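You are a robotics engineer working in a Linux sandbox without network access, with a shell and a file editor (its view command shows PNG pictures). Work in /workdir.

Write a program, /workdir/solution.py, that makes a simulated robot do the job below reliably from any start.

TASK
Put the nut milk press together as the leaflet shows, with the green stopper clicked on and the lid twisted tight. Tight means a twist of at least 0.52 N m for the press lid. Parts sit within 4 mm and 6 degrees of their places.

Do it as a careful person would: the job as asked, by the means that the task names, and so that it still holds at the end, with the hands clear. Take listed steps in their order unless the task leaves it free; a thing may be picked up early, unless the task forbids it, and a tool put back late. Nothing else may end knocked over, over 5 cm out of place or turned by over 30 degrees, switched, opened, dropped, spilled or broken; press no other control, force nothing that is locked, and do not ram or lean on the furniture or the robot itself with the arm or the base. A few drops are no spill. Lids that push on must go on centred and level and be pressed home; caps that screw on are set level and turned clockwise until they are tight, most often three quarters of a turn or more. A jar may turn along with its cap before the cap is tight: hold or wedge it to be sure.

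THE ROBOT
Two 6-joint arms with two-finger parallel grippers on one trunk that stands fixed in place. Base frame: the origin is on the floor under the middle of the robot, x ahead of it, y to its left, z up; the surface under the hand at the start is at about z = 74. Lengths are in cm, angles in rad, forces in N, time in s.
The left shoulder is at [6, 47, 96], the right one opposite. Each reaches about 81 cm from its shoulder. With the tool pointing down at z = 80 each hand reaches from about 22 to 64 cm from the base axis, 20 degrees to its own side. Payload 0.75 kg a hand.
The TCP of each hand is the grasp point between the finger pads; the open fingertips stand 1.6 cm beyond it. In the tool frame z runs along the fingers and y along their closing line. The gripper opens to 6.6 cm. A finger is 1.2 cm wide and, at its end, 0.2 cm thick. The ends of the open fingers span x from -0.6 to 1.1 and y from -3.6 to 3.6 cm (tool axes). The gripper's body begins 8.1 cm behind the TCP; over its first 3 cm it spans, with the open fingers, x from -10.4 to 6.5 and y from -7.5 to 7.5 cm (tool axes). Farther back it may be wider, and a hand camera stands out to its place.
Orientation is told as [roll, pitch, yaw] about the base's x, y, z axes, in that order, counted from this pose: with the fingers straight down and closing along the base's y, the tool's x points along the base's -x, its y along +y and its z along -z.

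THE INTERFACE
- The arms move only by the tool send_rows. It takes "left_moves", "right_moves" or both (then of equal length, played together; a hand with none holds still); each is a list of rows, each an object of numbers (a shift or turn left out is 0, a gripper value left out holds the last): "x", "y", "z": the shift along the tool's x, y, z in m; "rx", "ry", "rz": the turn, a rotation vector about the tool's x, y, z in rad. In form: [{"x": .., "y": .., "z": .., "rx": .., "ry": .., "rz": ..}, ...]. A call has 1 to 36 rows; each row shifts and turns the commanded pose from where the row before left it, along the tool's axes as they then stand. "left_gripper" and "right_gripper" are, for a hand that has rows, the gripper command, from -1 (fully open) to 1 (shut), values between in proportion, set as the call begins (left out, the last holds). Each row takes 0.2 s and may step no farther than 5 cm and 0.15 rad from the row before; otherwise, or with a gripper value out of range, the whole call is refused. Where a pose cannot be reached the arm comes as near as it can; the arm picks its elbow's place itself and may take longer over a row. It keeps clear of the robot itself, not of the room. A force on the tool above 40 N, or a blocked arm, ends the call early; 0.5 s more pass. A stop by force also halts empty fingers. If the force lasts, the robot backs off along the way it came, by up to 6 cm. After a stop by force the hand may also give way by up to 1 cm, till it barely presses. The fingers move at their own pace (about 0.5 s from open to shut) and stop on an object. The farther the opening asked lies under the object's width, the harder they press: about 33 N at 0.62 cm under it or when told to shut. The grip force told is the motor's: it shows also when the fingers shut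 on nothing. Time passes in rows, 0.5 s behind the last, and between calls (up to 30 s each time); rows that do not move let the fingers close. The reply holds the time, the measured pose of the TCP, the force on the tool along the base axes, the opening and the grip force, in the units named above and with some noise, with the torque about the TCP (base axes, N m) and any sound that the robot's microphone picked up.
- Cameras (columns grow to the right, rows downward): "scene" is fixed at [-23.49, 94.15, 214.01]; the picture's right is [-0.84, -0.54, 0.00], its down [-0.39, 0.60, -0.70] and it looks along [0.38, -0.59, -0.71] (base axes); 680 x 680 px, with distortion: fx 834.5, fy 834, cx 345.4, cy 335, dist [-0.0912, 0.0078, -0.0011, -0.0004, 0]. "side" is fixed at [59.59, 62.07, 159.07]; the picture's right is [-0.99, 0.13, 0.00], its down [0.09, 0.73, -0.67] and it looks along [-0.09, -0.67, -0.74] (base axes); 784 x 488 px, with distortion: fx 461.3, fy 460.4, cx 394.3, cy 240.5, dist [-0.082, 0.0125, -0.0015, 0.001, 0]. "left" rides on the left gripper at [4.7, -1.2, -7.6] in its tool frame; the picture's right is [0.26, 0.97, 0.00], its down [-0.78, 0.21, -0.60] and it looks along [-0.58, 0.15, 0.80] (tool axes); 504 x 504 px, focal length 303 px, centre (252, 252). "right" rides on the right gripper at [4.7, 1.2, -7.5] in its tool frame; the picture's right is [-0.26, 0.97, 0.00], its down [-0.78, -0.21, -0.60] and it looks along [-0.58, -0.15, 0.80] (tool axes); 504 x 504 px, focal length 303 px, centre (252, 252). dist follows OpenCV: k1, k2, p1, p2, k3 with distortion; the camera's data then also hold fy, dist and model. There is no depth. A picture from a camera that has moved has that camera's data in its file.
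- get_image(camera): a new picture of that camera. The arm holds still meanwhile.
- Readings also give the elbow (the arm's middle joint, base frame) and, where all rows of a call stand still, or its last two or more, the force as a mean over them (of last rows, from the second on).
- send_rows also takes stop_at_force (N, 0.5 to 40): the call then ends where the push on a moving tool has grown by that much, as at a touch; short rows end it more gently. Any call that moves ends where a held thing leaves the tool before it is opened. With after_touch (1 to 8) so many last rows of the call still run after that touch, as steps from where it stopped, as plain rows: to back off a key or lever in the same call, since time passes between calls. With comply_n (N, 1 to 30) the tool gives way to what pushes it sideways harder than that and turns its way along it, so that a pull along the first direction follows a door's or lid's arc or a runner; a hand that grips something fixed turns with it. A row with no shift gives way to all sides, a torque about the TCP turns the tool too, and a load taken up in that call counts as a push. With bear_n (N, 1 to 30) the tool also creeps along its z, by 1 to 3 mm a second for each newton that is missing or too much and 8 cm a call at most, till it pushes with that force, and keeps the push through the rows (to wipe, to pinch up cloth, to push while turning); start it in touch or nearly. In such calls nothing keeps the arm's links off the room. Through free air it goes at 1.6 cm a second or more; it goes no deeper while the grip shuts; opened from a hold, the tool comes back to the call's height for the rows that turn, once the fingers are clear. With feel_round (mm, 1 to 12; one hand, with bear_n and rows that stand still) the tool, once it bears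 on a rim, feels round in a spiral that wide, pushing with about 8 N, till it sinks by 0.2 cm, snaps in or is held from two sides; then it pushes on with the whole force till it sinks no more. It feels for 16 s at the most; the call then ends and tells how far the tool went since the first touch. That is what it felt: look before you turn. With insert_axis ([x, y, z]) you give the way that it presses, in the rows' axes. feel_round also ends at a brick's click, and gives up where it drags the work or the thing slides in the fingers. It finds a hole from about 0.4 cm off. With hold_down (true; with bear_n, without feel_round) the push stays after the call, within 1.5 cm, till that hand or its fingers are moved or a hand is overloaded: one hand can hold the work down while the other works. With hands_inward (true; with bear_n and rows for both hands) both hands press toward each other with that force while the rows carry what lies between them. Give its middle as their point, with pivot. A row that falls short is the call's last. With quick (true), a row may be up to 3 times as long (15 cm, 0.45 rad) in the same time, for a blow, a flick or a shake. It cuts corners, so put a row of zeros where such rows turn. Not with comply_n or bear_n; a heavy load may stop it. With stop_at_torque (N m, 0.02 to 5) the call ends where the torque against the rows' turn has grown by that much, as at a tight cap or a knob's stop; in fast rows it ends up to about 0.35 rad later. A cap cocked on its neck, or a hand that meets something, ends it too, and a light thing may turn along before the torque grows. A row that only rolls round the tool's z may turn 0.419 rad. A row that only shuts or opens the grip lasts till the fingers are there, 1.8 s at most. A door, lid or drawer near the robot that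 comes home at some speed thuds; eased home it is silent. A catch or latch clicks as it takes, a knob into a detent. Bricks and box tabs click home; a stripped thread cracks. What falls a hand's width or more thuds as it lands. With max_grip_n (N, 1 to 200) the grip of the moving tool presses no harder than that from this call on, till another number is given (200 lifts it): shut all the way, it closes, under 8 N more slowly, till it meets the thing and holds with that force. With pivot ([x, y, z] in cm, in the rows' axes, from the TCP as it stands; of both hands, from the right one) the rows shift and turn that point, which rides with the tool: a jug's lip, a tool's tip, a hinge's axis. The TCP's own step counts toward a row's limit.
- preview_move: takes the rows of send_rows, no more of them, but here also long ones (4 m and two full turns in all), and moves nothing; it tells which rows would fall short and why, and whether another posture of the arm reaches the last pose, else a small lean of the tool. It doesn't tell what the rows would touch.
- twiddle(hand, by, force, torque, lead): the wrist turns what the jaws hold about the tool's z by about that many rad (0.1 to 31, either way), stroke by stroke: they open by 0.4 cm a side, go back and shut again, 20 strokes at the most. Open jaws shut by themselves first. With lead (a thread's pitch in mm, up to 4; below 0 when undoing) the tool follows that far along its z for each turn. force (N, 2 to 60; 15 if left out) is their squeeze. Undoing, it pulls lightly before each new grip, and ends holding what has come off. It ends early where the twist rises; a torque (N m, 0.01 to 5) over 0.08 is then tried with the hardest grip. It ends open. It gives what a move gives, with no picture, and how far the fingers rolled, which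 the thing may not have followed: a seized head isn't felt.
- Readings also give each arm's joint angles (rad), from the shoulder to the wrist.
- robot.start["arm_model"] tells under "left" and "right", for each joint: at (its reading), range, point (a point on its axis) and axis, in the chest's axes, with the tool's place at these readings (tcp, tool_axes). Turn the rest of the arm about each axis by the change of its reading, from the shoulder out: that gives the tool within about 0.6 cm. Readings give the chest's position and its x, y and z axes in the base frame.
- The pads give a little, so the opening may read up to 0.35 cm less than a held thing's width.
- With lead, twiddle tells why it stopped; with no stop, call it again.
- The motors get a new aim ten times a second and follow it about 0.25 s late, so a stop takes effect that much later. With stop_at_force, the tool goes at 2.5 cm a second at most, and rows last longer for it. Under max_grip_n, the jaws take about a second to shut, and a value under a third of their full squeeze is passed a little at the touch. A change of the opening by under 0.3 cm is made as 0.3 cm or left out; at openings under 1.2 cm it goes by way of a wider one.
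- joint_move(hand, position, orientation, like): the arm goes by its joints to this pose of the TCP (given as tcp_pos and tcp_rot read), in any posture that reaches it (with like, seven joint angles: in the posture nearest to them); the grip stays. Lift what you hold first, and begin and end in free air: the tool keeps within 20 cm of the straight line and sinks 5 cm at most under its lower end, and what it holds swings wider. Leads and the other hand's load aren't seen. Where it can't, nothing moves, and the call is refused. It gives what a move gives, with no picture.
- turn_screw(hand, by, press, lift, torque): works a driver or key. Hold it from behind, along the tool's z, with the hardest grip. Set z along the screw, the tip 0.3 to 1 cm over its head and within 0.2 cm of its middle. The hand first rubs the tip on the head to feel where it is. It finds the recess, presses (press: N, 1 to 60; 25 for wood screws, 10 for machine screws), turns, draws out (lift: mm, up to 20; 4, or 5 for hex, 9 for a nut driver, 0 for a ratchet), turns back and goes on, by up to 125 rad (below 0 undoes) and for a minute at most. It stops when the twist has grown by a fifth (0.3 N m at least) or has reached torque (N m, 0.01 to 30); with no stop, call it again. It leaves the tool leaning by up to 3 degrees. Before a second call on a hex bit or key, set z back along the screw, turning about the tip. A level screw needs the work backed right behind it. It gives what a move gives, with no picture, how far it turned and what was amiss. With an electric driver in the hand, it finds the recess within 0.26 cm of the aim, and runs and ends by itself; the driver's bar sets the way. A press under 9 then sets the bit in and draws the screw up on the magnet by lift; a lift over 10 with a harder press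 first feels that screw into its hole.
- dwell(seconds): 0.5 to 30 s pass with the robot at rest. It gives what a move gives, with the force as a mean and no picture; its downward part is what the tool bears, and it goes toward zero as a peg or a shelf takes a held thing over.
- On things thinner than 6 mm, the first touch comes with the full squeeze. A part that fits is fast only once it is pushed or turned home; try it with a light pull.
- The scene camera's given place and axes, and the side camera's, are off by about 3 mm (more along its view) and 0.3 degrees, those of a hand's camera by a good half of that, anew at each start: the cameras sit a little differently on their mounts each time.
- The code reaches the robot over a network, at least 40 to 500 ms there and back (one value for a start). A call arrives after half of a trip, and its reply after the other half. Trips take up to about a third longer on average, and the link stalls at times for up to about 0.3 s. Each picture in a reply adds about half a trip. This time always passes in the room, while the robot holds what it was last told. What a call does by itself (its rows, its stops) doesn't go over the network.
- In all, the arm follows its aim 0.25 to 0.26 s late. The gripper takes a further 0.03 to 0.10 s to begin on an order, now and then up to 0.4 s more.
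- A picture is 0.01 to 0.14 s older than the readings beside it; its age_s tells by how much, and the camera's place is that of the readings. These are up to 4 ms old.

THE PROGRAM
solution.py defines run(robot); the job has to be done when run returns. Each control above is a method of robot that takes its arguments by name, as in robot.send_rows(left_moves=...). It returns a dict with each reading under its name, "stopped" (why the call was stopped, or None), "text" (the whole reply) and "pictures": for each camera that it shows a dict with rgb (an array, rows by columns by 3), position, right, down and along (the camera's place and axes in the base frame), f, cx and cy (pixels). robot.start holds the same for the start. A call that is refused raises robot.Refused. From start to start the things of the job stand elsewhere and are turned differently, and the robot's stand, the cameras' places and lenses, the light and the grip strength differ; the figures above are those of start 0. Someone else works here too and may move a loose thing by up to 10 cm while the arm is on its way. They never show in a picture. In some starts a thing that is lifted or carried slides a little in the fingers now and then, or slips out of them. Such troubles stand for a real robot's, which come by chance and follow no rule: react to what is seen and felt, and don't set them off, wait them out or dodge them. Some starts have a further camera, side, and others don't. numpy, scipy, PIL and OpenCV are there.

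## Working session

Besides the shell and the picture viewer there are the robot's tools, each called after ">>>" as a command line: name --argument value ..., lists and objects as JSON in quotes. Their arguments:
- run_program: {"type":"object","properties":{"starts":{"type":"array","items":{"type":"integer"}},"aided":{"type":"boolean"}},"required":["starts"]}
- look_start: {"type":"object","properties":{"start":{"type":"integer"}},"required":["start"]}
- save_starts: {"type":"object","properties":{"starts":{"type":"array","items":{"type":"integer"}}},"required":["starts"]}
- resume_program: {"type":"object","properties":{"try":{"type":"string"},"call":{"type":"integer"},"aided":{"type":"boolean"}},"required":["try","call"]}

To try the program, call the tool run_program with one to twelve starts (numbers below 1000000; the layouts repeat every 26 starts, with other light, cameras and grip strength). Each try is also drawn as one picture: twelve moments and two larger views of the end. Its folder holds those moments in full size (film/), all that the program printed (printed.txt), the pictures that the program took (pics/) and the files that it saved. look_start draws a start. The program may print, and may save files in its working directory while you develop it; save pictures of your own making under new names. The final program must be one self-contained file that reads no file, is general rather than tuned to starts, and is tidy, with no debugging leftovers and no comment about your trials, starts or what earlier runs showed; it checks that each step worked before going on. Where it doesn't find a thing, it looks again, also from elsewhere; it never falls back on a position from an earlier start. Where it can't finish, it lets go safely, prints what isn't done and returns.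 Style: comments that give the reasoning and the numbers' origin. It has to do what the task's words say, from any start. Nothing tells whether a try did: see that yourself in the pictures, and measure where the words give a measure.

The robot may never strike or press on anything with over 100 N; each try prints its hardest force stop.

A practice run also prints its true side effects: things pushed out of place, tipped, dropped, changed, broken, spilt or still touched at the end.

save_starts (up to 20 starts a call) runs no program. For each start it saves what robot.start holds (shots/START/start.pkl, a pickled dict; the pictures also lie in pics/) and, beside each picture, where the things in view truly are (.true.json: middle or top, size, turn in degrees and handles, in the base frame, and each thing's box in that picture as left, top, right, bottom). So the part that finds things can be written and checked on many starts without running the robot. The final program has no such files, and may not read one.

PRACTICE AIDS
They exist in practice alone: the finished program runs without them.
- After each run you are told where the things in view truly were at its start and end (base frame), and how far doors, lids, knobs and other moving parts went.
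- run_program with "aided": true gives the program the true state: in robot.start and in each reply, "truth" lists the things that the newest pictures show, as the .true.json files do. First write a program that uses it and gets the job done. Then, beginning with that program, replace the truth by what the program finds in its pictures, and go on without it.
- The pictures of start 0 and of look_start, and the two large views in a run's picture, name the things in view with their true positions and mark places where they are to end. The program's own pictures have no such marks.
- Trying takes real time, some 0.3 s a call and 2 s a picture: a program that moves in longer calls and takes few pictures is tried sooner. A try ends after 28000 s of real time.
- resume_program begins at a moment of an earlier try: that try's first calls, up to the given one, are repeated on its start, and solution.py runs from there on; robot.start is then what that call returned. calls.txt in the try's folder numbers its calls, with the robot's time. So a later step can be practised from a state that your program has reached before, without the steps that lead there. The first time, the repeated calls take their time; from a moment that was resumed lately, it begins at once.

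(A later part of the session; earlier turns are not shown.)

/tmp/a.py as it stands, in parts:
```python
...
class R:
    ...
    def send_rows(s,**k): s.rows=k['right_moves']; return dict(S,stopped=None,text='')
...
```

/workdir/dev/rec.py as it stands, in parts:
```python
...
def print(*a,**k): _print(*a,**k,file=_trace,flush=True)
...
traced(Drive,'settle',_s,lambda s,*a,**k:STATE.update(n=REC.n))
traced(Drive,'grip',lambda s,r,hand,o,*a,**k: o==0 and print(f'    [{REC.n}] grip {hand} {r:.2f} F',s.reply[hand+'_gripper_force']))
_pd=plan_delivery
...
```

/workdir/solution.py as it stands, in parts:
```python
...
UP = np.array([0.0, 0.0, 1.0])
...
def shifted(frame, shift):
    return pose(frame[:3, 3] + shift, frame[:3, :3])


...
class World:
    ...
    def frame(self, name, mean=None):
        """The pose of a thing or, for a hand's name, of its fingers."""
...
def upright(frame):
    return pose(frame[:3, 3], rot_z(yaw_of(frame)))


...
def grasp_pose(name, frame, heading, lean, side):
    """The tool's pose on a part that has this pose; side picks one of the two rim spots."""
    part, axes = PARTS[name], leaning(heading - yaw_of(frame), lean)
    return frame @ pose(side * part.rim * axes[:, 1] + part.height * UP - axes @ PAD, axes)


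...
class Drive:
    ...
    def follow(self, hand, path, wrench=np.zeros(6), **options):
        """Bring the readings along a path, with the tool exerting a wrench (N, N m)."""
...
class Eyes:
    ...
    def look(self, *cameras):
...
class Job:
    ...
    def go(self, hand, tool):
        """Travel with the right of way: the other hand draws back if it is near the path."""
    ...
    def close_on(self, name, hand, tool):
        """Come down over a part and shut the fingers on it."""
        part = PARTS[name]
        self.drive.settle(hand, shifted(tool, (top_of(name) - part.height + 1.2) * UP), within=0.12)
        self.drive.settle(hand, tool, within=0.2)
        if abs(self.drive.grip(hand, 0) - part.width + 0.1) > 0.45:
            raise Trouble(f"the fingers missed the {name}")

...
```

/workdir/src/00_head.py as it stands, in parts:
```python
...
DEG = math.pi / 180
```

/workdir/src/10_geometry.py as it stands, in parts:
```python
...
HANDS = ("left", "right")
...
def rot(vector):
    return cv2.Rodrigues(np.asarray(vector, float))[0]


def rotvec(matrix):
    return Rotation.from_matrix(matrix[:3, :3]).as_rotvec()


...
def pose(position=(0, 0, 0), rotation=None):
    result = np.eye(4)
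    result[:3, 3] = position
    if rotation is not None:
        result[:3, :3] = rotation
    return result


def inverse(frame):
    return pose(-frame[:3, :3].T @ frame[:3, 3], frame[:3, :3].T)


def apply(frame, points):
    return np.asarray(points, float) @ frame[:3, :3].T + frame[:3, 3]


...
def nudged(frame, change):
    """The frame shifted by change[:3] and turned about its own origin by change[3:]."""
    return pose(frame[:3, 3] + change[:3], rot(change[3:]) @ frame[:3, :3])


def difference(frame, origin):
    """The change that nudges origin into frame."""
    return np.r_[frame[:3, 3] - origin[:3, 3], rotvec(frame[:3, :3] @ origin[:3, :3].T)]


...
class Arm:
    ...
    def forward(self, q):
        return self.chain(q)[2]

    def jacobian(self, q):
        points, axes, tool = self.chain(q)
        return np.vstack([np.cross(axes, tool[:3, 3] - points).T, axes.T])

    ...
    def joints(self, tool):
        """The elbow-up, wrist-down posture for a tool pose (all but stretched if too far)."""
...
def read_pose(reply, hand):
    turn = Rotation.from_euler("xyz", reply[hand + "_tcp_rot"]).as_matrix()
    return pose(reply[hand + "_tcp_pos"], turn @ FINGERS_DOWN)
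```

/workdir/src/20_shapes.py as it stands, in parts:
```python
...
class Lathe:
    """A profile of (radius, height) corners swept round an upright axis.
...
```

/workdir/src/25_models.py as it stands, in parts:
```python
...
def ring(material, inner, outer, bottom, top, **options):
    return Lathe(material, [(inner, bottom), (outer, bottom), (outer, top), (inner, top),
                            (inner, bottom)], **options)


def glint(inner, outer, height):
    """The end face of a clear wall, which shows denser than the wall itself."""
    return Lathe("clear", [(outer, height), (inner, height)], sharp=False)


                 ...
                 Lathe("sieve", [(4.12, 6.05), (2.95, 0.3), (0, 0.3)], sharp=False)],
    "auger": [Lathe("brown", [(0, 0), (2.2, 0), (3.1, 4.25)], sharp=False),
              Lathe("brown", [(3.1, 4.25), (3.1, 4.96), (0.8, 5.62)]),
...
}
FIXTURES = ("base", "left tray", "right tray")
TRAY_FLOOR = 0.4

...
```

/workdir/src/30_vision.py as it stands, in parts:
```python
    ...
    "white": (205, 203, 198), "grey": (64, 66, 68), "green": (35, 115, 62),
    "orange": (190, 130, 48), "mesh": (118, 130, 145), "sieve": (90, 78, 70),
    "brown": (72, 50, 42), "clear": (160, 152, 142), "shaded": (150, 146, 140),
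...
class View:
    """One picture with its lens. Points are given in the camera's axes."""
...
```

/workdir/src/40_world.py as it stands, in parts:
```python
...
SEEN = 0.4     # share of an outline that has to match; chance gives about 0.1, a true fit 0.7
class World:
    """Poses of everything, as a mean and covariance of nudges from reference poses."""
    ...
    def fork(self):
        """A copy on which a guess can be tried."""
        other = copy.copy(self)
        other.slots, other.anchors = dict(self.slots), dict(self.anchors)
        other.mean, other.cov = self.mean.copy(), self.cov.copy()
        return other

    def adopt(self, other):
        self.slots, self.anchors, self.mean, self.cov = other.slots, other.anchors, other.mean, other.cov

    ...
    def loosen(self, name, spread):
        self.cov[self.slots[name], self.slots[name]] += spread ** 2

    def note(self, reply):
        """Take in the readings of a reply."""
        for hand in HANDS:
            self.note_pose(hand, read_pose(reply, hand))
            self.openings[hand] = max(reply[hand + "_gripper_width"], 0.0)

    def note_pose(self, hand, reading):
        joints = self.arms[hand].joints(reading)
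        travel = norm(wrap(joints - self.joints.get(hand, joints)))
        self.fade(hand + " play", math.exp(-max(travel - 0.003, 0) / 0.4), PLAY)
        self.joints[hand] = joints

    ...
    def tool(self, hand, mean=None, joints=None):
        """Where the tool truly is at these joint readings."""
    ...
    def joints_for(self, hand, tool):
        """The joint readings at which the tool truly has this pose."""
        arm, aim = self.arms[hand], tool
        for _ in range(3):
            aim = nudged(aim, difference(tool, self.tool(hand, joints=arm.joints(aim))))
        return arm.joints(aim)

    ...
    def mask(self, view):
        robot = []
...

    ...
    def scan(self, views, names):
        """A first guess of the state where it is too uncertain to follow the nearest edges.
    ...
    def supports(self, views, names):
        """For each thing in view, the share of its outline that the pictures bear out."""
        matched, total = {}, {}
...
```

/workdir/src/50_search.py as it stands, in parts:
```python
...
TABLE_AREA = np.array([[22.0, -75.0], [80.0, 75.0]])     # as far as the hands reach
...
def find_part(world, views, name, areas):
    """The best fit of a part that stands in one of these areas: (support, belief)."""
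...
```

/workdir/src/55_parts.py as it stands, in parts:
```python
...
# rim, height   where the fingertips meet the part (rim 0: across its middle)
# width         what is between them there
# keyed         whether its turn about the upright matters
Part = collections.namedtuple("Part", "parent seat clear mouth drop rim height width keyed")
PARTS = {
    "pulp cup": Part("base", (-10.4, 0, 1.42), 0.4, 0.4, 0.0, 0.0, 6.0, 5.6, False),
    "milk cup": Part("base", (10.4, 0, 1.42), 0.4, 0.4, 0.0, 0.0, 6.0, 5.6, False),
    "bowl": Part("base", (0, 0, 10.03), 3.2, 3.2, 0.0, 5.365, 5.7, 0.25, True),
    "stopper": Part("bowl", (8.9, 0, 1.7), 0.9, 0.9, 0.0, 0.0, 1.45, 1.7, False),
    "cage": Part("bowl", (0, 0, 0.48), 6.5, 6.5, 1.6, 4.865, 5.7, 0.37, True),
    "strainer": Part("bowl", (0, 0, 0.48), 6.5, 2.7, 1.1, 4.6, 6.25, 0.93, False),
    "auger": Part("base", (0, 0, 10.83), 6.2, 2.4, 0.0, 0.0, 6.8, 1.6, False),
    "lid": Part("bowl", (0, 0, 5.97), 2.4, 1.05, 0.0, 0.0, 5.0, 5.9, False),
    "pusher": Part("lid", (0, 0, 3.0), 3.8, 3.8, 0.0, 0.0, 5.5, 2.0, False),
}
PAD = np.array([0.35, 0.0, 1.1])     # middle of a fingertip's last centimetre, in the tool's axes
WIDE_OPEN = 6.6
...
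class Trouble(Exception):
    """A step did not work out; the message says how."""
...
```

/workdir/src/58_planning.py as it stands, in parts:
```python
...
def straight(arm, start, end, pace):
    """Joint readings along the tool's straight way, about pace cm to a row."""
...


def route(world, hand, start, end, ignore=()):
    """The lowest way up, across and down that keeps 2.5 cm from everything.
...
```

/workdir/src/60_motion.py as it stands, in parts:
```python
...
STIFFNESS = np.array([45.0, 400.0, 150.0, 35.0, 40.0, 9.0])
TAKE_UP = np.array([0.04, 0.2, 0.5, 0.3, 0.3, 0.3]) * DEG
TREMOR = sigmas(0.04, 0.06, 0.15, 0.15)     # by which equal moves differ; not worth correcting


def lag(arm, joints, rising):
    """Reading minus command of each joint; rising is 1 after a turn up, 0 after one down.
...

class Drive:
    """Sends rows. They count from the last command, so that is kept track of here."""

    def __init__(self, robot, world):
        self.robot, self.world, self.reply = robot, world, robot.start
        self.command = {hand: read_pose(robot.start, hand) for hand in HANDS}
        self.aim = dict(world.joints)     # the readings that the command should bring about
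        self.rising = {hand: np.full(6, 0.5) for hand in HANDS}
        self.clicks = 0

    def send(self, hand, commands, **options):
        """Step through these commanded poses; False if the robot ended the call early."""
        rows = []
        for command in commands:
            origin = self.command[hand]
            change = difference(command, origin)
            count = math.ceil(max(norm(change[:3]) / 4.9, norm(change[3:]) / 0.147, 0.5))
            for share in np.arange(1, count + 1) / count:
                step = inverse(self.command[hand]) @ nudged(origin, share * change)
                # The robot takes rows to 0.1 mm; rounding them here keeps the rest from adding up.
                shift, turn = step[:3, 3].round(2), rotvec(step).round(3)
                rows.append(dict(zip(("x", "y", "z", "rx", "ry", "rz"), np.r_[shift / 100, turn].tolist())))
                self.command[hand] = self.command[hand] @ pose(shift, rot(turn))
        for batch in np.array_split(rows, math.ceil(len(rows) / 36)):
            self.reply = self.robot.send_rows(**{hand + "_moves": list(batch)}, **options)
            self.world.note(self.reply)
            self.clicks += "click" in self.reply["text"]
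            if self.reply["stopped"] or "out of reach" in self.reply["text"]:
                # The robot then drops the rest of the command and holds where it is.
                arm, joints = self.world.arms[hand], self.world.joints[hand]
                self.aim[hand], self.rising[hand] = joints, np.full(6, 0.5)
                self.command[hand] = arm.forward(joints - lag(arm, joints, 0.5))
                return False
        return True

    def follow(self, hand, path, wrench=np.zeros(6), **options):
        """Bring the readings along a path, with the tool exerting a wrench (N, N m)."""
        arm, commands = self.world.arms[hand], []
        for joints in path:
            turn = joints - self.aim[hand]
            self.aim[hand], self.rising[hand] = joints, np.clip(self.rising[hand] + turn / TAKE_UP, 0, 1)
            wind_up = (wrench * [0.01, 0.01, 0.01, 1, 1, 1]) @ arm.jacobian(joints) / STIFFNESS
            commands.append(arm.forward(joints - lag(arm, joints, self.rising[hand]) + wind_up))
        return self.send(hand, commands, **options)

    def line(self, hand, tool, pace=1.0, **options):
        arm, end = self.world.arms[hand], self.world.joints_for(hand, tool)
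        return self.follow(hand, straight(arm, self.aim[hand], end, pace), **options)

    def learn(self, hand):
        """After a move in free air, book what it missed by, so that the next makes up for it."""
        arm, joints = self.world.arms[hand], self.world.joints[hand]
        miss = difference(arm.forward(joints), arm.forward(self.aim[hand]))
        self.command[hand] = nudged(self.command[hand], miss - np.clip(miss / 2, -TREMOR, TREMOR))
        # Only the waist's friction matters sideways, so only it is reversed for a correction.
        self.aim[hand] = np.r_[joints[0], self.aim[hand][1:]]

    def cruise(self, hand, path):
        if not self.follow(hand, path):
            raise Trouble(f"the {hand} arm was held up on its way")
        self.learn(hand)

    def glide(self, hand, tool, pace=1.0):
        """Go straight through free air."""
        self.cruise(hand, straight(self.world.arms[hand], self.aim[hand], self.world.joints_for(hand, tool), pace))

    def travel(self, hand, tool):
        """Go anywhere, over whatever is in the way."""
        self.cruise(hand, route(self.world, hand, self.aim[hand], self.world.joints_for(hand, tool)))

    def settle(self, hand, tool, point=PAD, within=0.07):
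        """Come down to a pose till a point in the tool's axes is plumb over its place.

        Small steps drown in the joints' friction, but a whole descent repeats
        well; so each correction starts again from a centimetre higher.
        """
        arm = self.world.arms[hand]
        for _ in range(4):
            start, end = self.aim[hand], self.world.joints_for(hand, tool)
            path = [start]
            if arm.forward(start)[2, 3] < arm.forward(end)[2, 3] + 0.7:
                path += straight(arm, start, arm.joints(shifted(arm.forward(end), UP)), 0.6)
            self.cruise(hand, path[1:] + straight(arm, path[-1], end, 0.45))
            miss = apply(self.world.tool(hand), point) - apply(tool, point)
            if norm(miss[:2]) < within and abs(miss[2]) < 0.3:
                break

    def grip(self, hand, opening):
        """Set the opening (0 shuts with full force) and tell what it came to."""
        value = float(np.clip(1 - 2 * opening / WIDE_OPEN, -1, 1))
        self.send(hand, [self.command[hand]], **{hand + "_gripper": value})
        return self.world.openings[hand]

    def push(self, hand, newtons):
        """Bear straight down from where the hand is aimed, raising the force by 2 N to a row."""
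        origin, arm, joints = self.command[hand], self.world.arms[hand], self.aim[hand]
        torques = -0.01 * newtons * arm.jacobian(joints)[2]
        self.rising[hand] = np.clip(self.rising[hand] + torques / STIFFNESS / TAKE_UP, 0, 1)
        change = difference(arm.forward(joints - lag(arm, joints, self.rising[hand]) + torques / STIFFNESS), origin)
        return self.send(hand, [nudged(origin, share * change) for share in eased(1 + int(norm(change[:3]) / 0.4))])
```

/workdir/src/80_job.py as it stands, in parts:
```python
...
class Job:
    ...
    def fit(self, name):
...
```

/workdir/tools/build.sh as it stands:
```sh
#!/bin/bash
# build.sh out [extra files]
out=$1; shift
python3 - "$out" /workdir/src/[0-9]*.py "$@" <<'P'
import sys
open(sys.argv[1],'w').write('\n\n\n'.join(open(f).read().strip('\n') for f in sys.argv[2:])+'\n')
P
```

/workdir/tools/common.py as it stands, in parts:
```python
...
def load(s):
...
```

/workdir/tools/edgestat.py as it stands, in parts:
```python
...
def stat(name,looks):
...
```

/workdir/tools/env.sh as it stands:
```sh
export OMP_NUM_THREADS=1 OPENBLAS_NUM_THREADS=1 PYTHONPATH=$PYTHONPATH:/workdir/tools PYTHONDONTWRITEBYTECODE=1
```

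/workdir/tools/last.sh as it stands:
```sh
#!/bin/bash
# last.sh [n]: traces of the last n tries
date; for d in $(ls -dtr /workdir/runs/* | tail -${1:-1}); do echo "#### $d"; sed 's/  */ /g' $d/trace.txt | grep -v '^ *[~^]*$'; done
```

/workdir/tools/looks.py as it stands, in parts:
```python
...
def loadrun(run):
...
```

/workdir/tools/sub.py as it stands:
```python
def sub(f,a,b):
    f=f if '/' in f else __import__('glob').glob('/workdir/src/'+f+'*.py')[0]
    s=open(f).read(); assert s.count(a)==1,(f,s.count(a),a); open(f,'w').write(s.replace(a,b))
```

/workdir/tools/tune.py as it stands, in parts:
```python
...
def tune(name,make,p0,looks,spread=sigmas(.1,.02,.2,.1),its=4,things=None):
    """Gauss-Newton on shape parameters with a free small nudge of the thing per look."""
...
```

View /tmp/o.png

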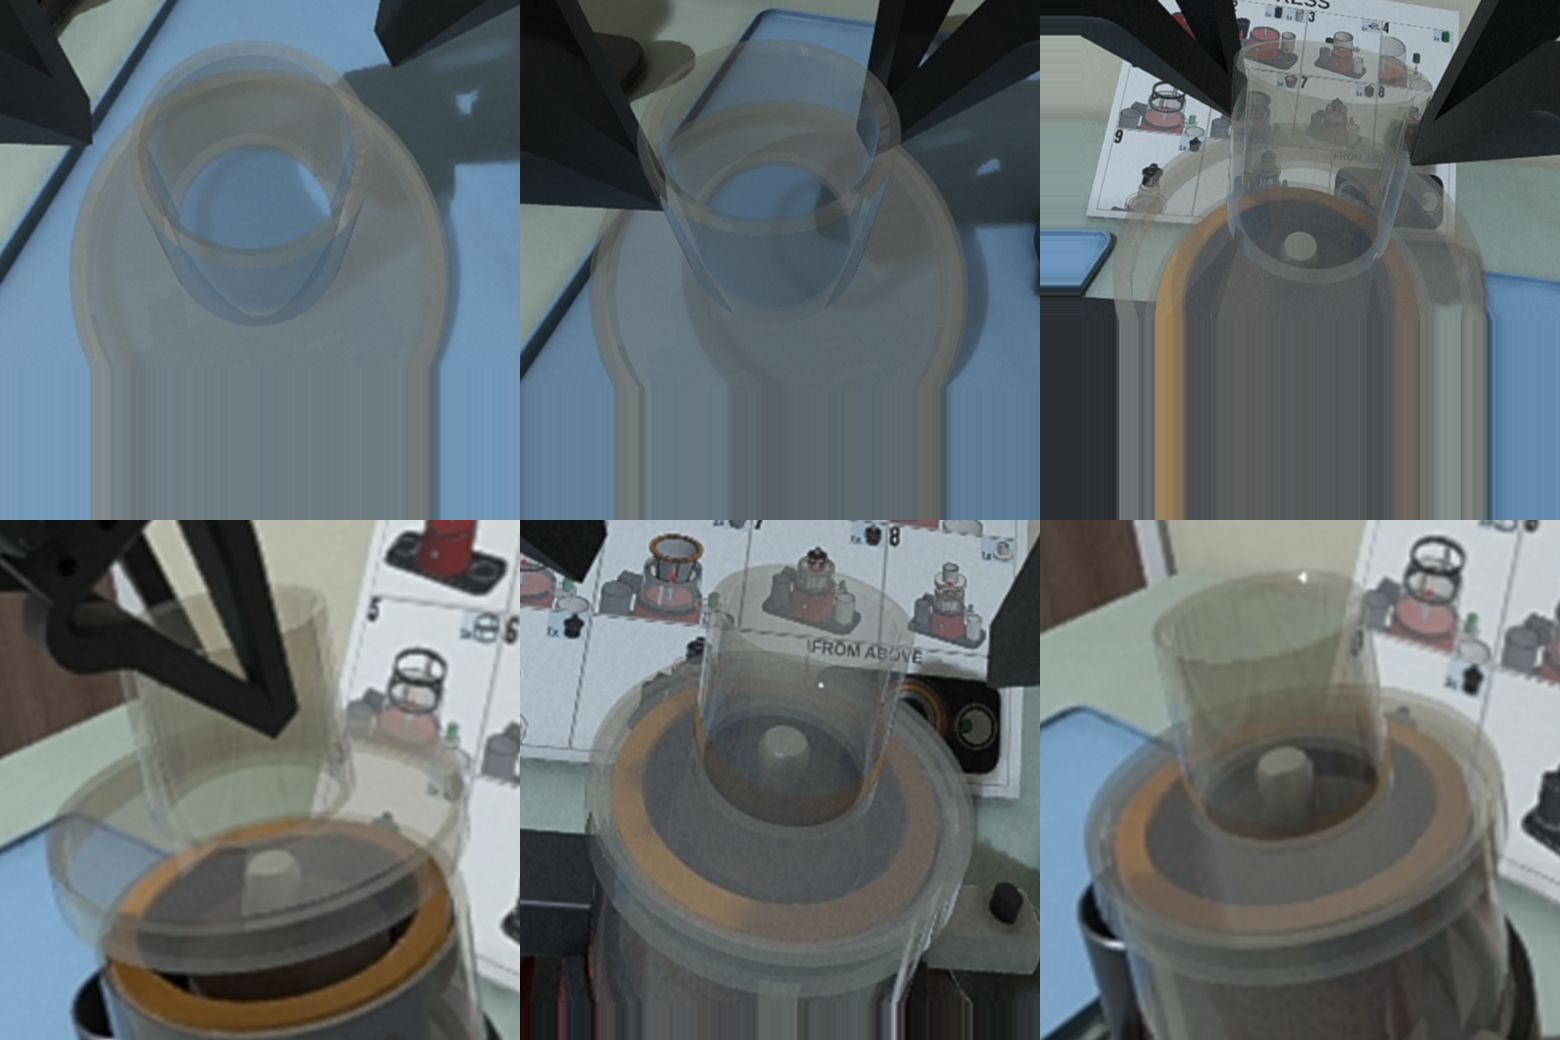

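```bash
cd /workdir; . tools/env.sh; cat > /tmp/t.py <<'P'
from tune import *
from edgestat import stat
D=loadrun('009')
L=lambda n:[(D,i) for i,l in enumerate(D['looks']) if l['name']==n and l['kind']=='refine']
def lid(a,b,z1,z2,h,ti,to): return [ring("clear", a, b, 0, z1), ring("clear", h, b, z1, z2), ring("clear", ti, to, z2, 6.8),glint(ti,to,6.8)]
tune('lid',lid,[5.6,5.95,1.03,1.42,2.55,2.7,2.95],L('lid')); stat('lid',L('lid'))
def pu(r0,zb,rb): return [Lathe("black", [(0, 0), (rb,0),(r0, zb), (r0, 3.8), (3.07, 3.8), (3.07, 4.29), (1.15, 4.66)]),Lathe("black", [(1.15, 4.66),(1.15,6.37),(1.0, 6.6), (0, 6.6)])]
tune('pusher',pu,[2.4,.3,2.15],L('pusher')[:-1]); stat('pusher',L('pusher'))
P
python3 /tmp/t.py
```

```text
0 good 0.51 [5.607, 5.953, 1.013, 1.411, 2.546, 2.705, 2.95] 
1 good 0.52 [5.61, 5.955, 1.006, 1.406, 2.546, 2.71, 2.95] 
2 good 0.52 [5.61, 5.953, 1.008, 1.41, 2.547, 2.717, 2.95] 
3 good 0.52 [5.611, 5.952, 1.01, 1.412, 2.547, 2.723, 2.95] [0.003, 0.002, 0.004, 0.004, 0.003, 0.004, 0.002]
lid [0.79 0.62 0.6  0.56 0.47 0.44 0.49 0.52 0.53 0.51 0.53]
   side 3 w 286 good 0.31
   side 6 w 28 good 0.51
   2.55 1.01 w 126 good 0.58
   2.55 1.41 w 107 good 0.57
   2.72 1.41 w 116 good 0.13
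   2.72 6.8 w 122 good 0.41
   2.95 1.41 w 101 good 0.39
   2.95 6.8 w 268 good 0.82
   5.61 0.0 w 268 good 0.51
   5.61 1.01 w 212 good 0.47
   5.95 0.0 w 70 good 0.61
   5.95 1.01 w 608 good 0.65
   5.95 1.41 w 351 good 0.68
0 good 0.60 [2.415, 0.3, 2.187] 
1 good 0.61 [2.42, 0.3, 2.191] 
2 good 0.61 [2.422, 0.303, 2.189] 
3 good 0.61 [2.422, 0.304, 2.187] [0.005, 0.01, 0.01]
pusher [0.62 0.66 0.71 0.6  0.64 0.61 0.61 0.76 0.77 0.76]
   side 1 w 56 good 0.56
   side 2 w 122 good 0.67
   side 3 w 38 good 0.84
   1.0 6.6 w 135 good 0.86
   1.15 4.66 w 138 good 0.54
   1.15 6.37 w 65 good 0.53
   2.19 0.0 w 58 good 0.59
   2.42 0.3 w 190 good 0.59
   3.07 3.8 w 197 good 0.75
   3.07 4.29 w 412 good 0.80
```

```bash
cd /workdir; . tools/env.sh; python3 - <<'P'
from sub import sub
s=open('src/25_models.py').read()
a=s.index('    "auger": ['); b=s.index('}\nFIXTURES')
s=s[:a]+'''    "auger": [Lathe("brown", [(0, 0), (2.2, 0), (3.1, 4.25), (3.1, 4.98)], sharp=False),
              Lathe("brown", [(3.1, 4.98), (0.8, 5.62)]),
              Lathe("steel", [(0.8, 5.62), (0.8, 7.28), (0.65, 7.5), (0, 7.5)])],
    "lid": [ring("clear", 5.61, 5.95, 0, 1.01), ring("clear", 2.55, 5.95, 1.01, 1.41),
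            Lathe("clear", [(2.55, 1.41), (2.95, 1.41), (2.95, 6.8), (2.73, 6.8), (2.55, 1.41)]),
            glint(2.73, 2.95, 6.8)],
    "pusher": [Lathe("black", [(0, 0), (2.19, 0), (2.42, 0.3), (2.42, 3.8), (3.07, 3.8),
                               (3.07, 4.29), (1.15, 4.66)]),
               Lathe("black", [(1.15, 4.66), (1.15, 6.37), (1.0, 6.6), (0, 6.6)])],
'''+s[b:]
open('src/25_models.py','w').write(s)
sub('30','"sieve": (90, 78, 70)','"sieve": (52, 48, 46)')
P
cat > /tmp/t.py <<'P'
from edgestat import *
Ds=[loadrun('009')]
for n in ('auger','lid','strainer'): stat(n,[(D,i) for D in Ds for i,l in enumerate(D['looks']) if l['name']==n and l['kind']=='refine'])
P
python3 /tmp/t.py | grep -v '^  '; grep -n "rounding" src/60_motion.py; python3 - <<'P'
import pickle
D=pickle.load(open('/workdir/runs/009_start4/log.pkl','rb'))
for e in D['log'][::-1]:
    if e[0]=='get_image':
        for t in e[2]['truth']:
            if 'lid' in t['name'] or 'bowl' in t['name']: print(t)
        break
P
```

```text
auger [0.67 0.71 0.84 0.78 0.83 0.76 0.52 0.59 0.59 0.39]
lid [0.83 0.68 0.64 0.58 0.47 0.45 0.52 0.53 0.56 0.57 0.58]
strainer [0.61 0.36 0.43 0.61 0.58 0.76]
43:                # The robot takes rows to 0.1 mm; rounding them here keeps the rest from adding up.
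{'name': 'press bowl', 'centre': [55.5, 3.2, 87.5], 'size': [20.4, 11.0, 7.0], 'yaw': -91.0, 'tilt': 0, 'foot_top_z': [84.0, 91.0]}
{'name': 'press lid', 'centre': [55.5, 3.2, 93.3], 'size': [11.9, 11.9, 6.8], 'yaw': -105.0, 'tilt': 0, 'foot_top_z': [89.9, 96.7]}
```

```bash
cd /workdir; . tools/env.sh; python3 - <<'P'
from sub import sub
sub('30','"sieve": (52, 48, 46)','"sieve": (72, 66, 64)')
from looks import *
D=loadrun('009'); w=World(D['start']); A=[]
for i,(k,a,r) in enumerate(D['log'],108):
    if k!='send_rows': continue
    h='left' if 'left_moves' in a else 'right'; arm=w.arms[h]; q=arm.joints(read_pose(r,h))
    W=np.r_[np.array(r[h+'_force'])/100,r[h+'_torque']]; tau=W@arm.jacobian(q)
    if r[h+'_gripper_force']<3: A.append(np.r_[W[:3]*100,W[3:],tau])
    if 349<=i<=372: print(i,np.array(r[h+'_force']),np.array(r[h+'_torque']),tau,(q/DEG).round(0))
A=np.array(A); print(A.std(0)); print(abs(A).max(0))
P
```

```text
349 [-0.5  0.4  1.4] [0.03 0.   0.03] [ 0.   -0.9  -0.44  0.1   0.   -0.  ] [-49.  43.  52.  27.  53. -42.]
350 [-2.9  4.5  3.4] [-0.09 -0.09  0.03] [ 0.95 -2.38 -0.59  0.34  0.52 -0.07] [-49.  43.  52.  28.  53. -42.]
351 [ 6.1 -8.4  3.9] [0.11 0.09 0.08] [-1.33 -2.38 -3.49 -0.01 -1.97 -0.03] [-45.  39.  59.  16.  44. -22.]
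352 [ 2.  -3.   0.6] [-0.16 -0.19  0.05] [-0.54 -0.63 -1.19 -0.13 -0.86 -0.03] [-41.  38.  61.  -2.  41.   6.]
353 [-3.7  3.8  4.5] [-0.06 -0.19  0.11] [ 0.36 -3.14 -1.06 -0.01  0.11 -0.  ] [-38.  40.  57. -18.  48.  32.]
354 [-4.3  2.5  4.5] [ 0.08 -0.03  0.12] [-0.52 -2.91 -0.93 -0.32  0.47 -0.06] [-35.  45.  47. -27.  59.  50.]
355 [ 7.7 -5.3 -2.7] [-0.13  0.01  0.03] [ 0.77  1.69 -0.57  0.07 -1.47 -0.05] [-35.  45.  47. -27.  59.  50.]
356 [ 5.8 -3.7 -1.4] [-0.03  0.01  0.  ] [ 0.7   0.93 -0.6   0.1  -1.1  -0.01] [-35.  45.  47. -27.  59.  50.]
357 [-5.4  3.5 -1.5] [-0.09 -0.05 -0.02] [-0.63  0.64  1.35 -0.    1.19  0.03] [-35.  45.  40. -25.  65.  47.]
358 [-4.4  4.6 -1.5] [-0.05  0.    0.01] [ 0.3   0.69  1.47 -0.17  1.17 -0.04] [-49.  43.  45.  25.  59. -39.]
359 [ 1.3 -2.8  0.7] [0.07 0.07 0.05] [-0.74 -0.26 -0.61 -0.09 -0.49 -0.01] [-49.  43.  46.  25.  59. -39.]
360 [ 3.9 -4.5  0.6] [0.   0.08 0.01] [-0.47 -0.18 -1.11 -0.02 -1.01 -0.02] [-48.  43.  48.  26.  57. -39.]
361 [ 3.2 -3.7  1.6] [0.01 0.06 0.03] [-0.36 -0.81 -1.3   0.06 -0.93 -0.03] [-49.  43.  45.  26.  59. -39.]
362 [ 4.5 -4.6  1.6] [0.09 0.05 0.06] [-0.2  -0.76 -1.52  0.19 -1.11  0.  ] [-48.  43.  47.  26.  58. -39.]
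363 [ 1.3 -2.1  1.3] [0.05 0.1  0.03] [-0.42 -0.74 -0.85  0.   -0.45 -0.01] [-48.  43.  52.  27.  53. -42.]
364 [ 1.1 -3.5  4. ] [0.01 0.35 0.02] [-1.21 -2.37 -1.98 -0.16 -0.81 -0.07] [-48.  43.  52.  27.  53. -42.]
365 [ 9.3 -8.7 -0.3] [-0.07 -0.27  0.09] [-0.08 -0.01 -2.6   0.24 -2.13 -0.02] [-45.  38.  60.  15.  43. -21.]
366 [ 7.9 -7.1  1.6] [-0.12 -0.11  0.12] [ 0.1  -1.19 -2.95 -0.06 -2.   -0.1 ] [-41.  38.  61.  -2.  42.   5.]
367 [-1.8  1.6  1.3] [-0.01 -0.12  0.11] [ 0.11 -0.95 -0.18  0.03  0.1  -0.02] [-38.  40.  57. -18.  47.  32.]
368 [-5.7  2.1  1.8] [ 0.11 -0.64  1.25] [-0.19 -1.64 -0.18  0.05 -0.05 -0.58] [-35.  45.  47. -27.  59.  47.]
369 [ 9.2 -8.8 -2.7] [-0.14 -0.32  0.29] [-0.06  1.41 -1.41 -0.09 -2.3  -0.06] [-35.  45.  48. -27.  58.  48.]
370 [ 7.  -4.6  0.5] [-0.01  0.06 -0.02] [ 0.74 -0.24 -1.57 -0.08 -1.45 -0.02] [-35.  44.  49. -27.  58.  47.]
371 [-0.5 -0.1 -2.4] [-0.07 -0.03  0.01] [-0.26  1.48  0.94  0.07  0.24 -0.  ] [-35.  44.  40. -24.  65.  43.]
372 [ 6.1 -3.3  1.1] [ 0.07  0.05 -0.04] [ 0.62 -0.15 -1.53 -0.07 -1.24  0.01] [-29.  30.  63. -30.  61.  53.]
[2.53 2.32 1.66 0.05 0.06 0.04 0.33 0.98 0.97 0.08 0.61 0.03]
[ 7.    6.8  10.3   0.12  0.14  0.12  0.95  6.85  4.53  0.3   1.48  0.08]
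```

```bash
cd /workdir; echo '{"resume":"/workdir/runs/009_start4/ck_pusher.pkl"}' > dev/cfg.json; cat > dev/exp6.py <<'P'
def exp(self):
    w,d=self.world,self.drive; hand='left'; lid=upright(w.frame('lid'))
    g=grasp_pose('lid',lid,-35*DEG,30*DEG,1)
    self.go(hand,shifted(g,4.3*UP)); self.close_on('lid',hand,g)
    for t in (0,.3,.6,.9,1.2,1.5,1.8,2.2,2.6,3.0,3.5,4):
        d.follow(hand,[d.aim[hand]]*3,np.array([0,0,-8,0,0,-t]))
        r=d.reply; self.eyes.look('right'); T=REC.truth
        print(t,r['left_torque'],r['left_force'],r['left_gripper_width'],(w.joints[hand]-d.aim[hand])/DEG,[(T[n]['centre'],T[n]['yaw'],T[n]['tilt']) for n in('lid','bowl')],T['base']['yaw'])
    raise KeyboardInterrupt
Job.run=exp
P
tools/build.sh solution.py dev/rec.py dev/exp6.py
```

```text
(no output)
```

>>> resume_program --try "009_start4" --call 375 --aided true

```text
start 4: the program ran to its end; ended at 592 s after 28 calls; force stops 0; side effects: press lid is still touched; picture: runs/014_start4/film.png
truly, at the start (base frame, cm): milk cup middle [42.2, -36.8, 78.2], turned -94.0 degrees; pulp cup middle [44.4, 40.5, 78.2], turned -88.0 degrees; press bowl middle [63.7, 32.7, 77.9], turned -88.0 degrees; wiper cage middle [47.8, 30.1, 77.4], turned -88.0 degrees; cone strainer middle [62.2, -23.7, 77.6], turned -94.0 degrees; auger middle [62.2, -37.2, 78.1], turned -94.0 degrees; pusher middle [52.2, -36.5, 77.7], turned -94.0 degrees; spout stopper middle [55.6, 22.9, 75.5], turned -88.0 degrees; press lid middle [48.6, -23.7, 77.8], turned -94.0 degrees; milk press motor base middle [55.5, 3.0, 80.6], turned -90.0 degrees; milk press parts tray middle [55.2, 32.4, 74.5], turned -88.0 degrees
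truly, at the end (base frame, cm): milk cup middle [55.6, -7.3, 79.2], turned -4.0 degrees; pulp cup middle [55.7, 13.3, 79.2], turned -112.0 degrees; press bowl middle [55.4, 2.7, 88.0], turned -93.0 degrees; wiper cage middle [55.3, 2.7, 88.0], turned -93.0 degrees; cone strainer middle [55.4, 2.8, 88.2], turned -71.0 degrees; auger middle [55.3, 2.8, 89.2], turned -30.0 degrees; pusher middle [52.2, -36.5, 77.7], turned -94.0 degrees; spout stopper middle [55.8, -7.0, 76.7], turned -101.0 degrees; press lid middle [55.0, 2.3, 93.8], turned -107.0 degrees; milk press motor base middle [55.5, 3.0, 80.6], turned -90.0 degrees; milk press leaflet middle [82.3, 3.5, 87.3], turned -90.0 degrees; milk press fittings tray middle [53.3, -29.1, 74.5], turned -94.0 degrees; milk press parts tray middle [55.2, 32.4, 74.5], turned -88.0 degrees
truly, parts that move: brown gift box lid flap turns from 90 (shut) to 0 (open) degrees: 0 at the start, 0 to 0 on the way, 0 at the end; brown gift box lid turns from 90 (shut) to 0 (open) degrees: 0 at the start, 0 to 0 on the way, 0 at the end; brown gift box left lid wing turns from 90 (shut) to 0 (open) degrees: 0 at the start, 0 to 0 on the way, 0 at the end; brown gift box right lid wing turns from 90 (shut) to 0 (open) degrees: 0 at the start, 0 to 0 on the way, 0 at the end
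KeyboardInterrupt
```

```bash
cd /workdir; tools/last.sh | grep -v "^ File\|^Trace" | tail -32
```

```text
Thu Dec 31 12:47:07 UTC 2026
#### /workdir/runs/014_start4
 [377] settle x1 [0.09 0.01 0.08]
 [378] settle x1 [0.02 0.07 0.1 ]
 [379] grip left 5.81 F 33.0
0 [-0.09, -0.37, 0.17] [7.6, -6.0, 4.7] 5.81 [ 0.07 -0.63 0.9 0.03 -0.27 -0.35] [([55.4, 3.2, 93.4], -105.0, 1), ([55.5, 3.2, 87.5], -91.0, 1)] -90.0
0.3 [-0.05, -0.37, 0.32] [6.3, -5.0, 2.8] 5.81 [ 0.11 -0.6 0.78 -0.14 -0.1 -0.22] [([55.4, 3.2, 93.4], -105.0, 1), ([55.4, 3.2, 87.6], -91.0, 1)] -90.0
0.6 [-0.16, -0.24, 0.58] [3.6, -3.0, 2.5] 5.81 [ 0.06 -0.76 0.86 -0.07 0.28 -0.04] [([55.3, 3.3, 93.4], -105.0, 1), ([55.4, 3.2, 87.6], -91.0, 1)] -90.0
0.9 [-0.18, -0.15, 0.78] [5.8, -3.2, 3.2] 5.81 [ 0.06 -0.69 0.66 -0.15 0.49 0.42] [([55.3, 3.3, 93.4], -105.0, 1), ([55.4, 3.2, 87.6], -91.0, 1)] -90.0
1.2 [-0.13, 0.05, 0.77] [6.9, -4.5, 4.1] 5.81 [ 0.04 -0.87 1.12 -0.27 0.14 1.97] [([55.3, 3.2, 93.4], -105.0, 1), ([55.4, 3.2, 87.6], -91.0, 1)] -90.0
1.5 [-0.19, 0.17, 0.69] [10.0, -4.5, 6.0] 5.81 [ 0.01 -0.92 1.36 -0.26 -0.16 3.66] [([55.3, 3.2, 93.4], -105.0, 1), ([55.4, 3.2, 87.6], -91.0, 1)] -90.0
1.8 [-0.3, 0.02, 0.67] [6.7, -3.3, 4.4] 5.81 [-0.08 -0.92 1.36 -0.1 -0.12 4.75] [([55.3, 3.1, 93.4], -105.0, 1), ([55.4, 3.1, 87.6], -91.0, 1)] -90.0
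2.2 [-0.49, 0.0, 0.77] [4.3, 0.7, 5.1] 5.81 [-0.19 -1.02 1.52 -0.06 -0.18 6.59] [([55.3, 3.0, 93.5], -105.0, 2), ([55.4, 3.1, 87.6], -91.0, 2)] -90.0
2.6 [-0.28, -0.09, 0.55] [0.5, 6.4, 1.7] 5.78 [-0.42 -0.99 1.17 -0.04 0.46 10.73] [([55.2, 2.8, 93.6], -105.0, 3), ([55.4, 3.0, 87.8], -91.0, 3)] -90.0
3.0 [-0.11, 0.02, 0.67] [3.1, 3.7, 6.7] 5.75 [-0.66 -0.94 0.97 0.2 0.51 12.24] [([55.1, 2.6, 93.7], -105.0, 4), ([55.3, 2.9, 87.9], -91.0, 4)] -90.0
3.5 [-0.35, 0.1, 0.61] [3.6, 4.2, 2.6] 5.75 [-0.81 -0.95 0.81 0.16 0.71 14.8 ] [([55.0, 2.4, 93.8], -107.0, 5), ([55.4, 2.8, 88.0], -93.0, 5)] -90.0
4 [-0.39, 0.12, 0.81] [3.6, 3.6, 5.8] 5.75 [-0.9 -1.01 0.97 0.07 0.32 16.4 ] [([55.0, 2.3, 93.8], -107.0, 6), ([55.4, 2.7, 88.0], -93.0, 6)] -90.0
 try: job.run()
 raise KeyboardInterrupt
KeyboardInterrupt
end call 403 t 592 cpu 1 wall 120 in calls 120
```

```bash
cd /workdir; . tools/env.sh; cp -r src /tmp/src_v1; python3 - <<'P'
s=open('src/60_motion.py').read()
s=s[:s.index('class Drive')]+'''class Drive:
    """Sends rows. They count from the last command, so that is kept track of here."""

    def __init__(self, robot, world):
        self.robot, self.world, self.reply = robot, world, robot.start
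        self.command = {hand: read_pose(robot.start, hand) for hand in HANDS}
        self.aim = dict(world.joints)     # the readings that the command should bring about
        self.rising = {hand: np.full(6, 0.5) for hand in HANDS}
        self.sounds = []

    def send(self, hand, commands, stride=4.9, **options):
        """Step through these commanded poses; False if the robot ended the call early."""
        rows = []
        for command in commands:
            origin = self.command[hand]
            change = difference(command, origin)
            count = math.ceil(max(norm(change[:3]) / stride, norm(change[3:]) / 0.145, 0.5))
            for share in np.arange(1, count + 1) / count:
                step = inverse(self.command[hand]) @ nudged(origin, share * change)
                # The robot takes rows to 0.1 mm; rounding them here keeps the rest from adding up.
                shift, turn = step[:3, 3].round(2), rotvec(step).round(3)
                rows.append(dict(zip(("x", "y", "z", "rx", "ry", "rz"), np.r_[shift / 100, turn].tolist())))
                self.command[hand] = self.command[hand] @ pose(shift, rot(turn))
        for batch in np.array_split(rows, math.ceil(len(rows) / 36)):
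            self.reply = self.robot.send_rows(**{hand + "_moves": list(batch)}, **options)
            self.world.note(self.reply)
            self.sounds += [line for line in self.reply["text"].splitlines() if line.startswith("heard")]
            if self.reply["stopped"] or "out of reach" in self.reply["text"]:
                self.start_afresh(hand)
                return False
        return True

    def start_afresh(self, hand):
        """After a call that ended by itself, the robot holds the arm where it is."""
        arm, joints = self.world.arms[hand], self.world.joints[hand]
        self.aim[hand] = joints
        self.command[hand] = arm.forward(joints - lag(arm, joints, SAGGING))
        self.rising[hand] = SAGGING

    def follow(self, hand, path, down=0.0, twist=0.0, **options):
        """Bring the readings along a path, bearing down (N) and twisting clockwise (N m)."""
        arm, commands = self.world.arms[hand], []
        for joints in path:
            wind_up = -(0.01 * down * arm.jacobian(joints)[2] + twist * arm.jacobian(joints)[5]) / STIFFNESS
            turn = joints - self.aim[hand] + wind_up
            self.aim[hand], self.rising[hand] = joints, np.clip(self.rising[hand] + turn / TAKE_UP, 0, 1)
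            commands.append(arm.forward(joints - lag(arm, joints, self.rising[hand]) + wind_up))
        return self.send(hand, commands, **options)

    def line_to(self, hand, tool, pace):
        return straight(self.world.arms[hand], self.aim[hand], self.world.joints_for(hand, tool), pace)

    def learn(self, hand):
        """After a move in free air, book what it missed by, so that the next makes up for it."""
        arm, joints = self.world.arms[hand], self.world.joints[hand]
        miss = difference(arm.forward(joints), arm.forward(self.aim[hand]))
        self.command[hand] = nudged(self.command[hand], miss - np.clip(miss / 2, -TREMOR, TREMOR))
        # Only the waist's friction matters sideways, so only it is reversed for a correction.
        self.aim[hand] = np.r_[joints[0], self.aim[hand][1:]]

    def cruise(self, hand, path, **options):
        if not self.follow(hand, path, **options):
            raise Trouble(f"the {hand} arm's move ended early ({self.reply['stopped'] or 'out of reach'})")
        self.learn(hand)

    def rise(self, hand, height):
        """Go straight up."""
        self.cruise(hand, self.line_to(hand, shifted(self.world.tool(hand), height * UP), 1.0))

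    def travel(self, hand, tool):
        """Go anywhere, over whatever is in the way."""
        self.cruise(hand, route(self.world, hand, self.aim[hand], self.world.joints_for(hand, tool)))

    def settle(self, hand, tool, point=PAD, within=0.1):
        """Come down to a pose till a point in the tool's axes is plumb over its place.

        Small steps drown in the joints' friction, but a whole descent repeats
        well; so each correction starts again from a centimetre higher.
        """
        arm = self.world.arms[hand]
        for leniency in (1.0, 1.0, 1.2, 1.4, 1.7, 2.0):
            start, end = self.aim[hand], self.world.joints_for(hand, tool)
            path = [start]
            if arm.forward(start)[2, 3] < arm.forward(end)[2, 3] + 0.7:
                path += straight(arm, start, arm.joints(shifted(arm.forward(end), UP)), 0.6)
            self.cruise(hand, path[1:] + straight(arm, path[-1], end, 0.35), stride=FINE_STRIDE)
            miss = (apply(self.world.tool(hand), point) - apply(tool, point)) / leniency
            if norm(miss[:2]) < within and abs(miss[2]) < 0.3:
                break

    def lower(self, hand, tool):
        """Go slowly down to a pose, perhaps into touch; tells how far above it the tool stayed."""
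        self.follow(hand, self.line_to(hand, tool, 0.3), stride=FINE_STRIDE)
        return self.world.tool(hand)[2, 3] - tool[2, 3]

    def grip(self, hand, opening):
        """Set the opening; 0 shuts with full force."""
        value = float(np.clip(1 - 2 * opening / WIDE_OPEN, -1, 1))
        self.send(hand, [self.command[hand]], **{hand + "_gripper": value})

    def bear_down(self, hand, newtons):
        self.follow(hand, [self.aim[hand]], down=newtons, stride=0.4)

    def feel_home(self, hand, newtons):
        """Let the robot feel round for the hole below and then press straight down."""
        self.send(hand, [self.command[hand]] * 2, bear_n=newtons, feel_round=4,
                  insert_axis=(-UP @ self.world.tool(hand)[:3, :3]).tolist())
        self.start_afresh(hand)
'''
s=s.replace('''not worth correcting
''','''not worth correcting
FINE_STRIDE = 0.8                           # cm of command to a row; longer ones end less exactly
SAGGING = np.array([0.5, 1.0, 0.5, 0.5, 0.5, 0.5])     # state of friction of an arm left to itself
''')
open('src/60_motion.py','w').write(s)
from sub import sub
s=open('src/55_parts.py').read()
a=s.index('PARTS = {'); b=s.index('PAD =')
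s=s[:a]+'''PARTS = {
    "pulp cup": Part("base", (-10.4, 0, 1.42), 0.4, 0.4, 0.0, 0.0, 6.0, 5.6, False),
    "milk cup": Part("base", (10.4, 0, 1.42), 0.4, 0.4, 0.0, 0.0, 6.0, 5.6, False),
    "bowl": Part("base", (0, 0, 10.03), 3.2, 3.2, 0.0, 5.365, 5.7, 0.3, True),
    "stopper": Part("bowl", (8.9, 0, 1.75), 0.85, 0.85, 0.0, 0.0, 1.3, 1.6, False),
    "cage": Part("bowl", (0, 0, 0.48), 6.5, 6.5, 2.0, 4.865, 5.7, 0.35, True),
    "strainer": Part("bowl", (0, 0, 0.48), 6.5, 2.7, 1.0, 4.6, 6.25, 0.93, False),
    "auger": Part("base", (0, 0, 10.83), 6.2, 2.4, 0.0, 0.0, 6.7, 1.55, False),
    "lid": Part("bowl", (0, 0, 6.1), 2.3, 0.9, 0.0, 0.0, 5.0, 5.8, False),
    "pusher": Part("lid", (0, 0, 3.0), 3.8, 3.8, 0.0, 0.0, 5.6, 2.2, False),
}
'''+s[b:]
s=s.replace("# width         what is between them there","# width         the opening that is read when they hold it there")
open('src/55_parts.py','w').write(s)
P
cat > src/70_eyes.py <<'P'
# ---------------------------------------------------------------------------
# Looking: keeping the belief true to what the cameras show
# ---------------------------------------------------------------------------

GLIMPSED = 0.28     # support that will do for a thing whose place is all but known


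def around(spot, reach):
    return np.maximum(spot[:2] - reach, TABLE_AREA[0]), np.minimum(spot[:2] + reach, TABLE_AREA[1])


class Eyes:
    def __init__(self, robot, world):
        self.robot, self.world = robot, world

    def look(self, *cameras):
        views = [View(name, self.robot.get_image(camera=name)["pictures"][name]) for name in cameras]
        for view in views:
            if view.name in HANDS:     # the joints creep on a little after a move
                self.world.note_pose(view.name, view.told @ inverse(self.world.mounts[view.name]))
        for view in views:
            self.world.mask(view)
        return views

    def measure(self, views, name, spread, mishaps=()):
        """Measure a thing that may have shifted by about spread; tells how well it was seen.

        Each mishap is a (rise, spread) by which it may have shifted instead; that
        is believed only where it fits clearly better. All else nearby is fitted
        along with the thing, which tells where the cameras are.
        """
        world = self.world
        others = [other for other in world.anchors if other != name
                  and norm(world.frame(other)[:2, 3] - world.frame(name)[:2, 3]) < 24]
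        scene = world.fork()
        scene.fit(views, others, reaches=(7.0, 3.0))
        options = []
        for handicap, (rise, width) in [(0.0, (0.0, spread)), *((0.12, mishap) for mishap in mishaps)]:
            prior, trial = world.fork(), scene.fork()
            for belief in (prior, trial):
                belief.loosen(name, width, rise)
            trial.fit(views, [name], trial.scan(views, [name]), reaches=(5.0, 3.0))
            share = trial.supports(views, [name]).get(name, 0.0)
            options.append((share - handicap, share, prior, trial))
            if share > 0.7:
                break
        merit, share, prior, trial = max(options, key=lambda option: option[0])
        good = [key for key, value in trial.supports(views, others).items() if value > GLIMPSED]
        if merit > GLIMPSED:
            world.adopt(prior)
            world.fit(views, [name, *good], trial.mean, reaches=(2.5,))
        else:
            world.fit(views, good)
        return merit

    def search(self, views, name, areas, least=SEEN):
        """Look for a part anywhere in these areas; tells whether it was found."""
        share, trial = find_part(self.world, views, name, areas)
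        if share > least:
            self.world.adopt(trial)
        return share > least

    def review(self, views, names):
        """Follow up any of these loose parts that no longer shows where it stood."""
        for name, share in self.world.supports(views, names).items():
            if share < SEEN:
                self.search(views, name, [around(self.world.frame(name)[:3, 3], 12)], max(SEEN, share) + 0.1)
P
python3 - <<'P'
from sub import sub
sub('40','''    def loosen(self, name, spread):
        self.cov[self.slots[name], self.slots[name]] += spread ** 2
''','''    def loosen(self, name, spread, rise=0.0):
        self.cov[self.slots[name], self.slots[name]] += spread ** 2
        self.mean[self.slots[name][2]] += rise
''')
P
```

```text
(no output)
```

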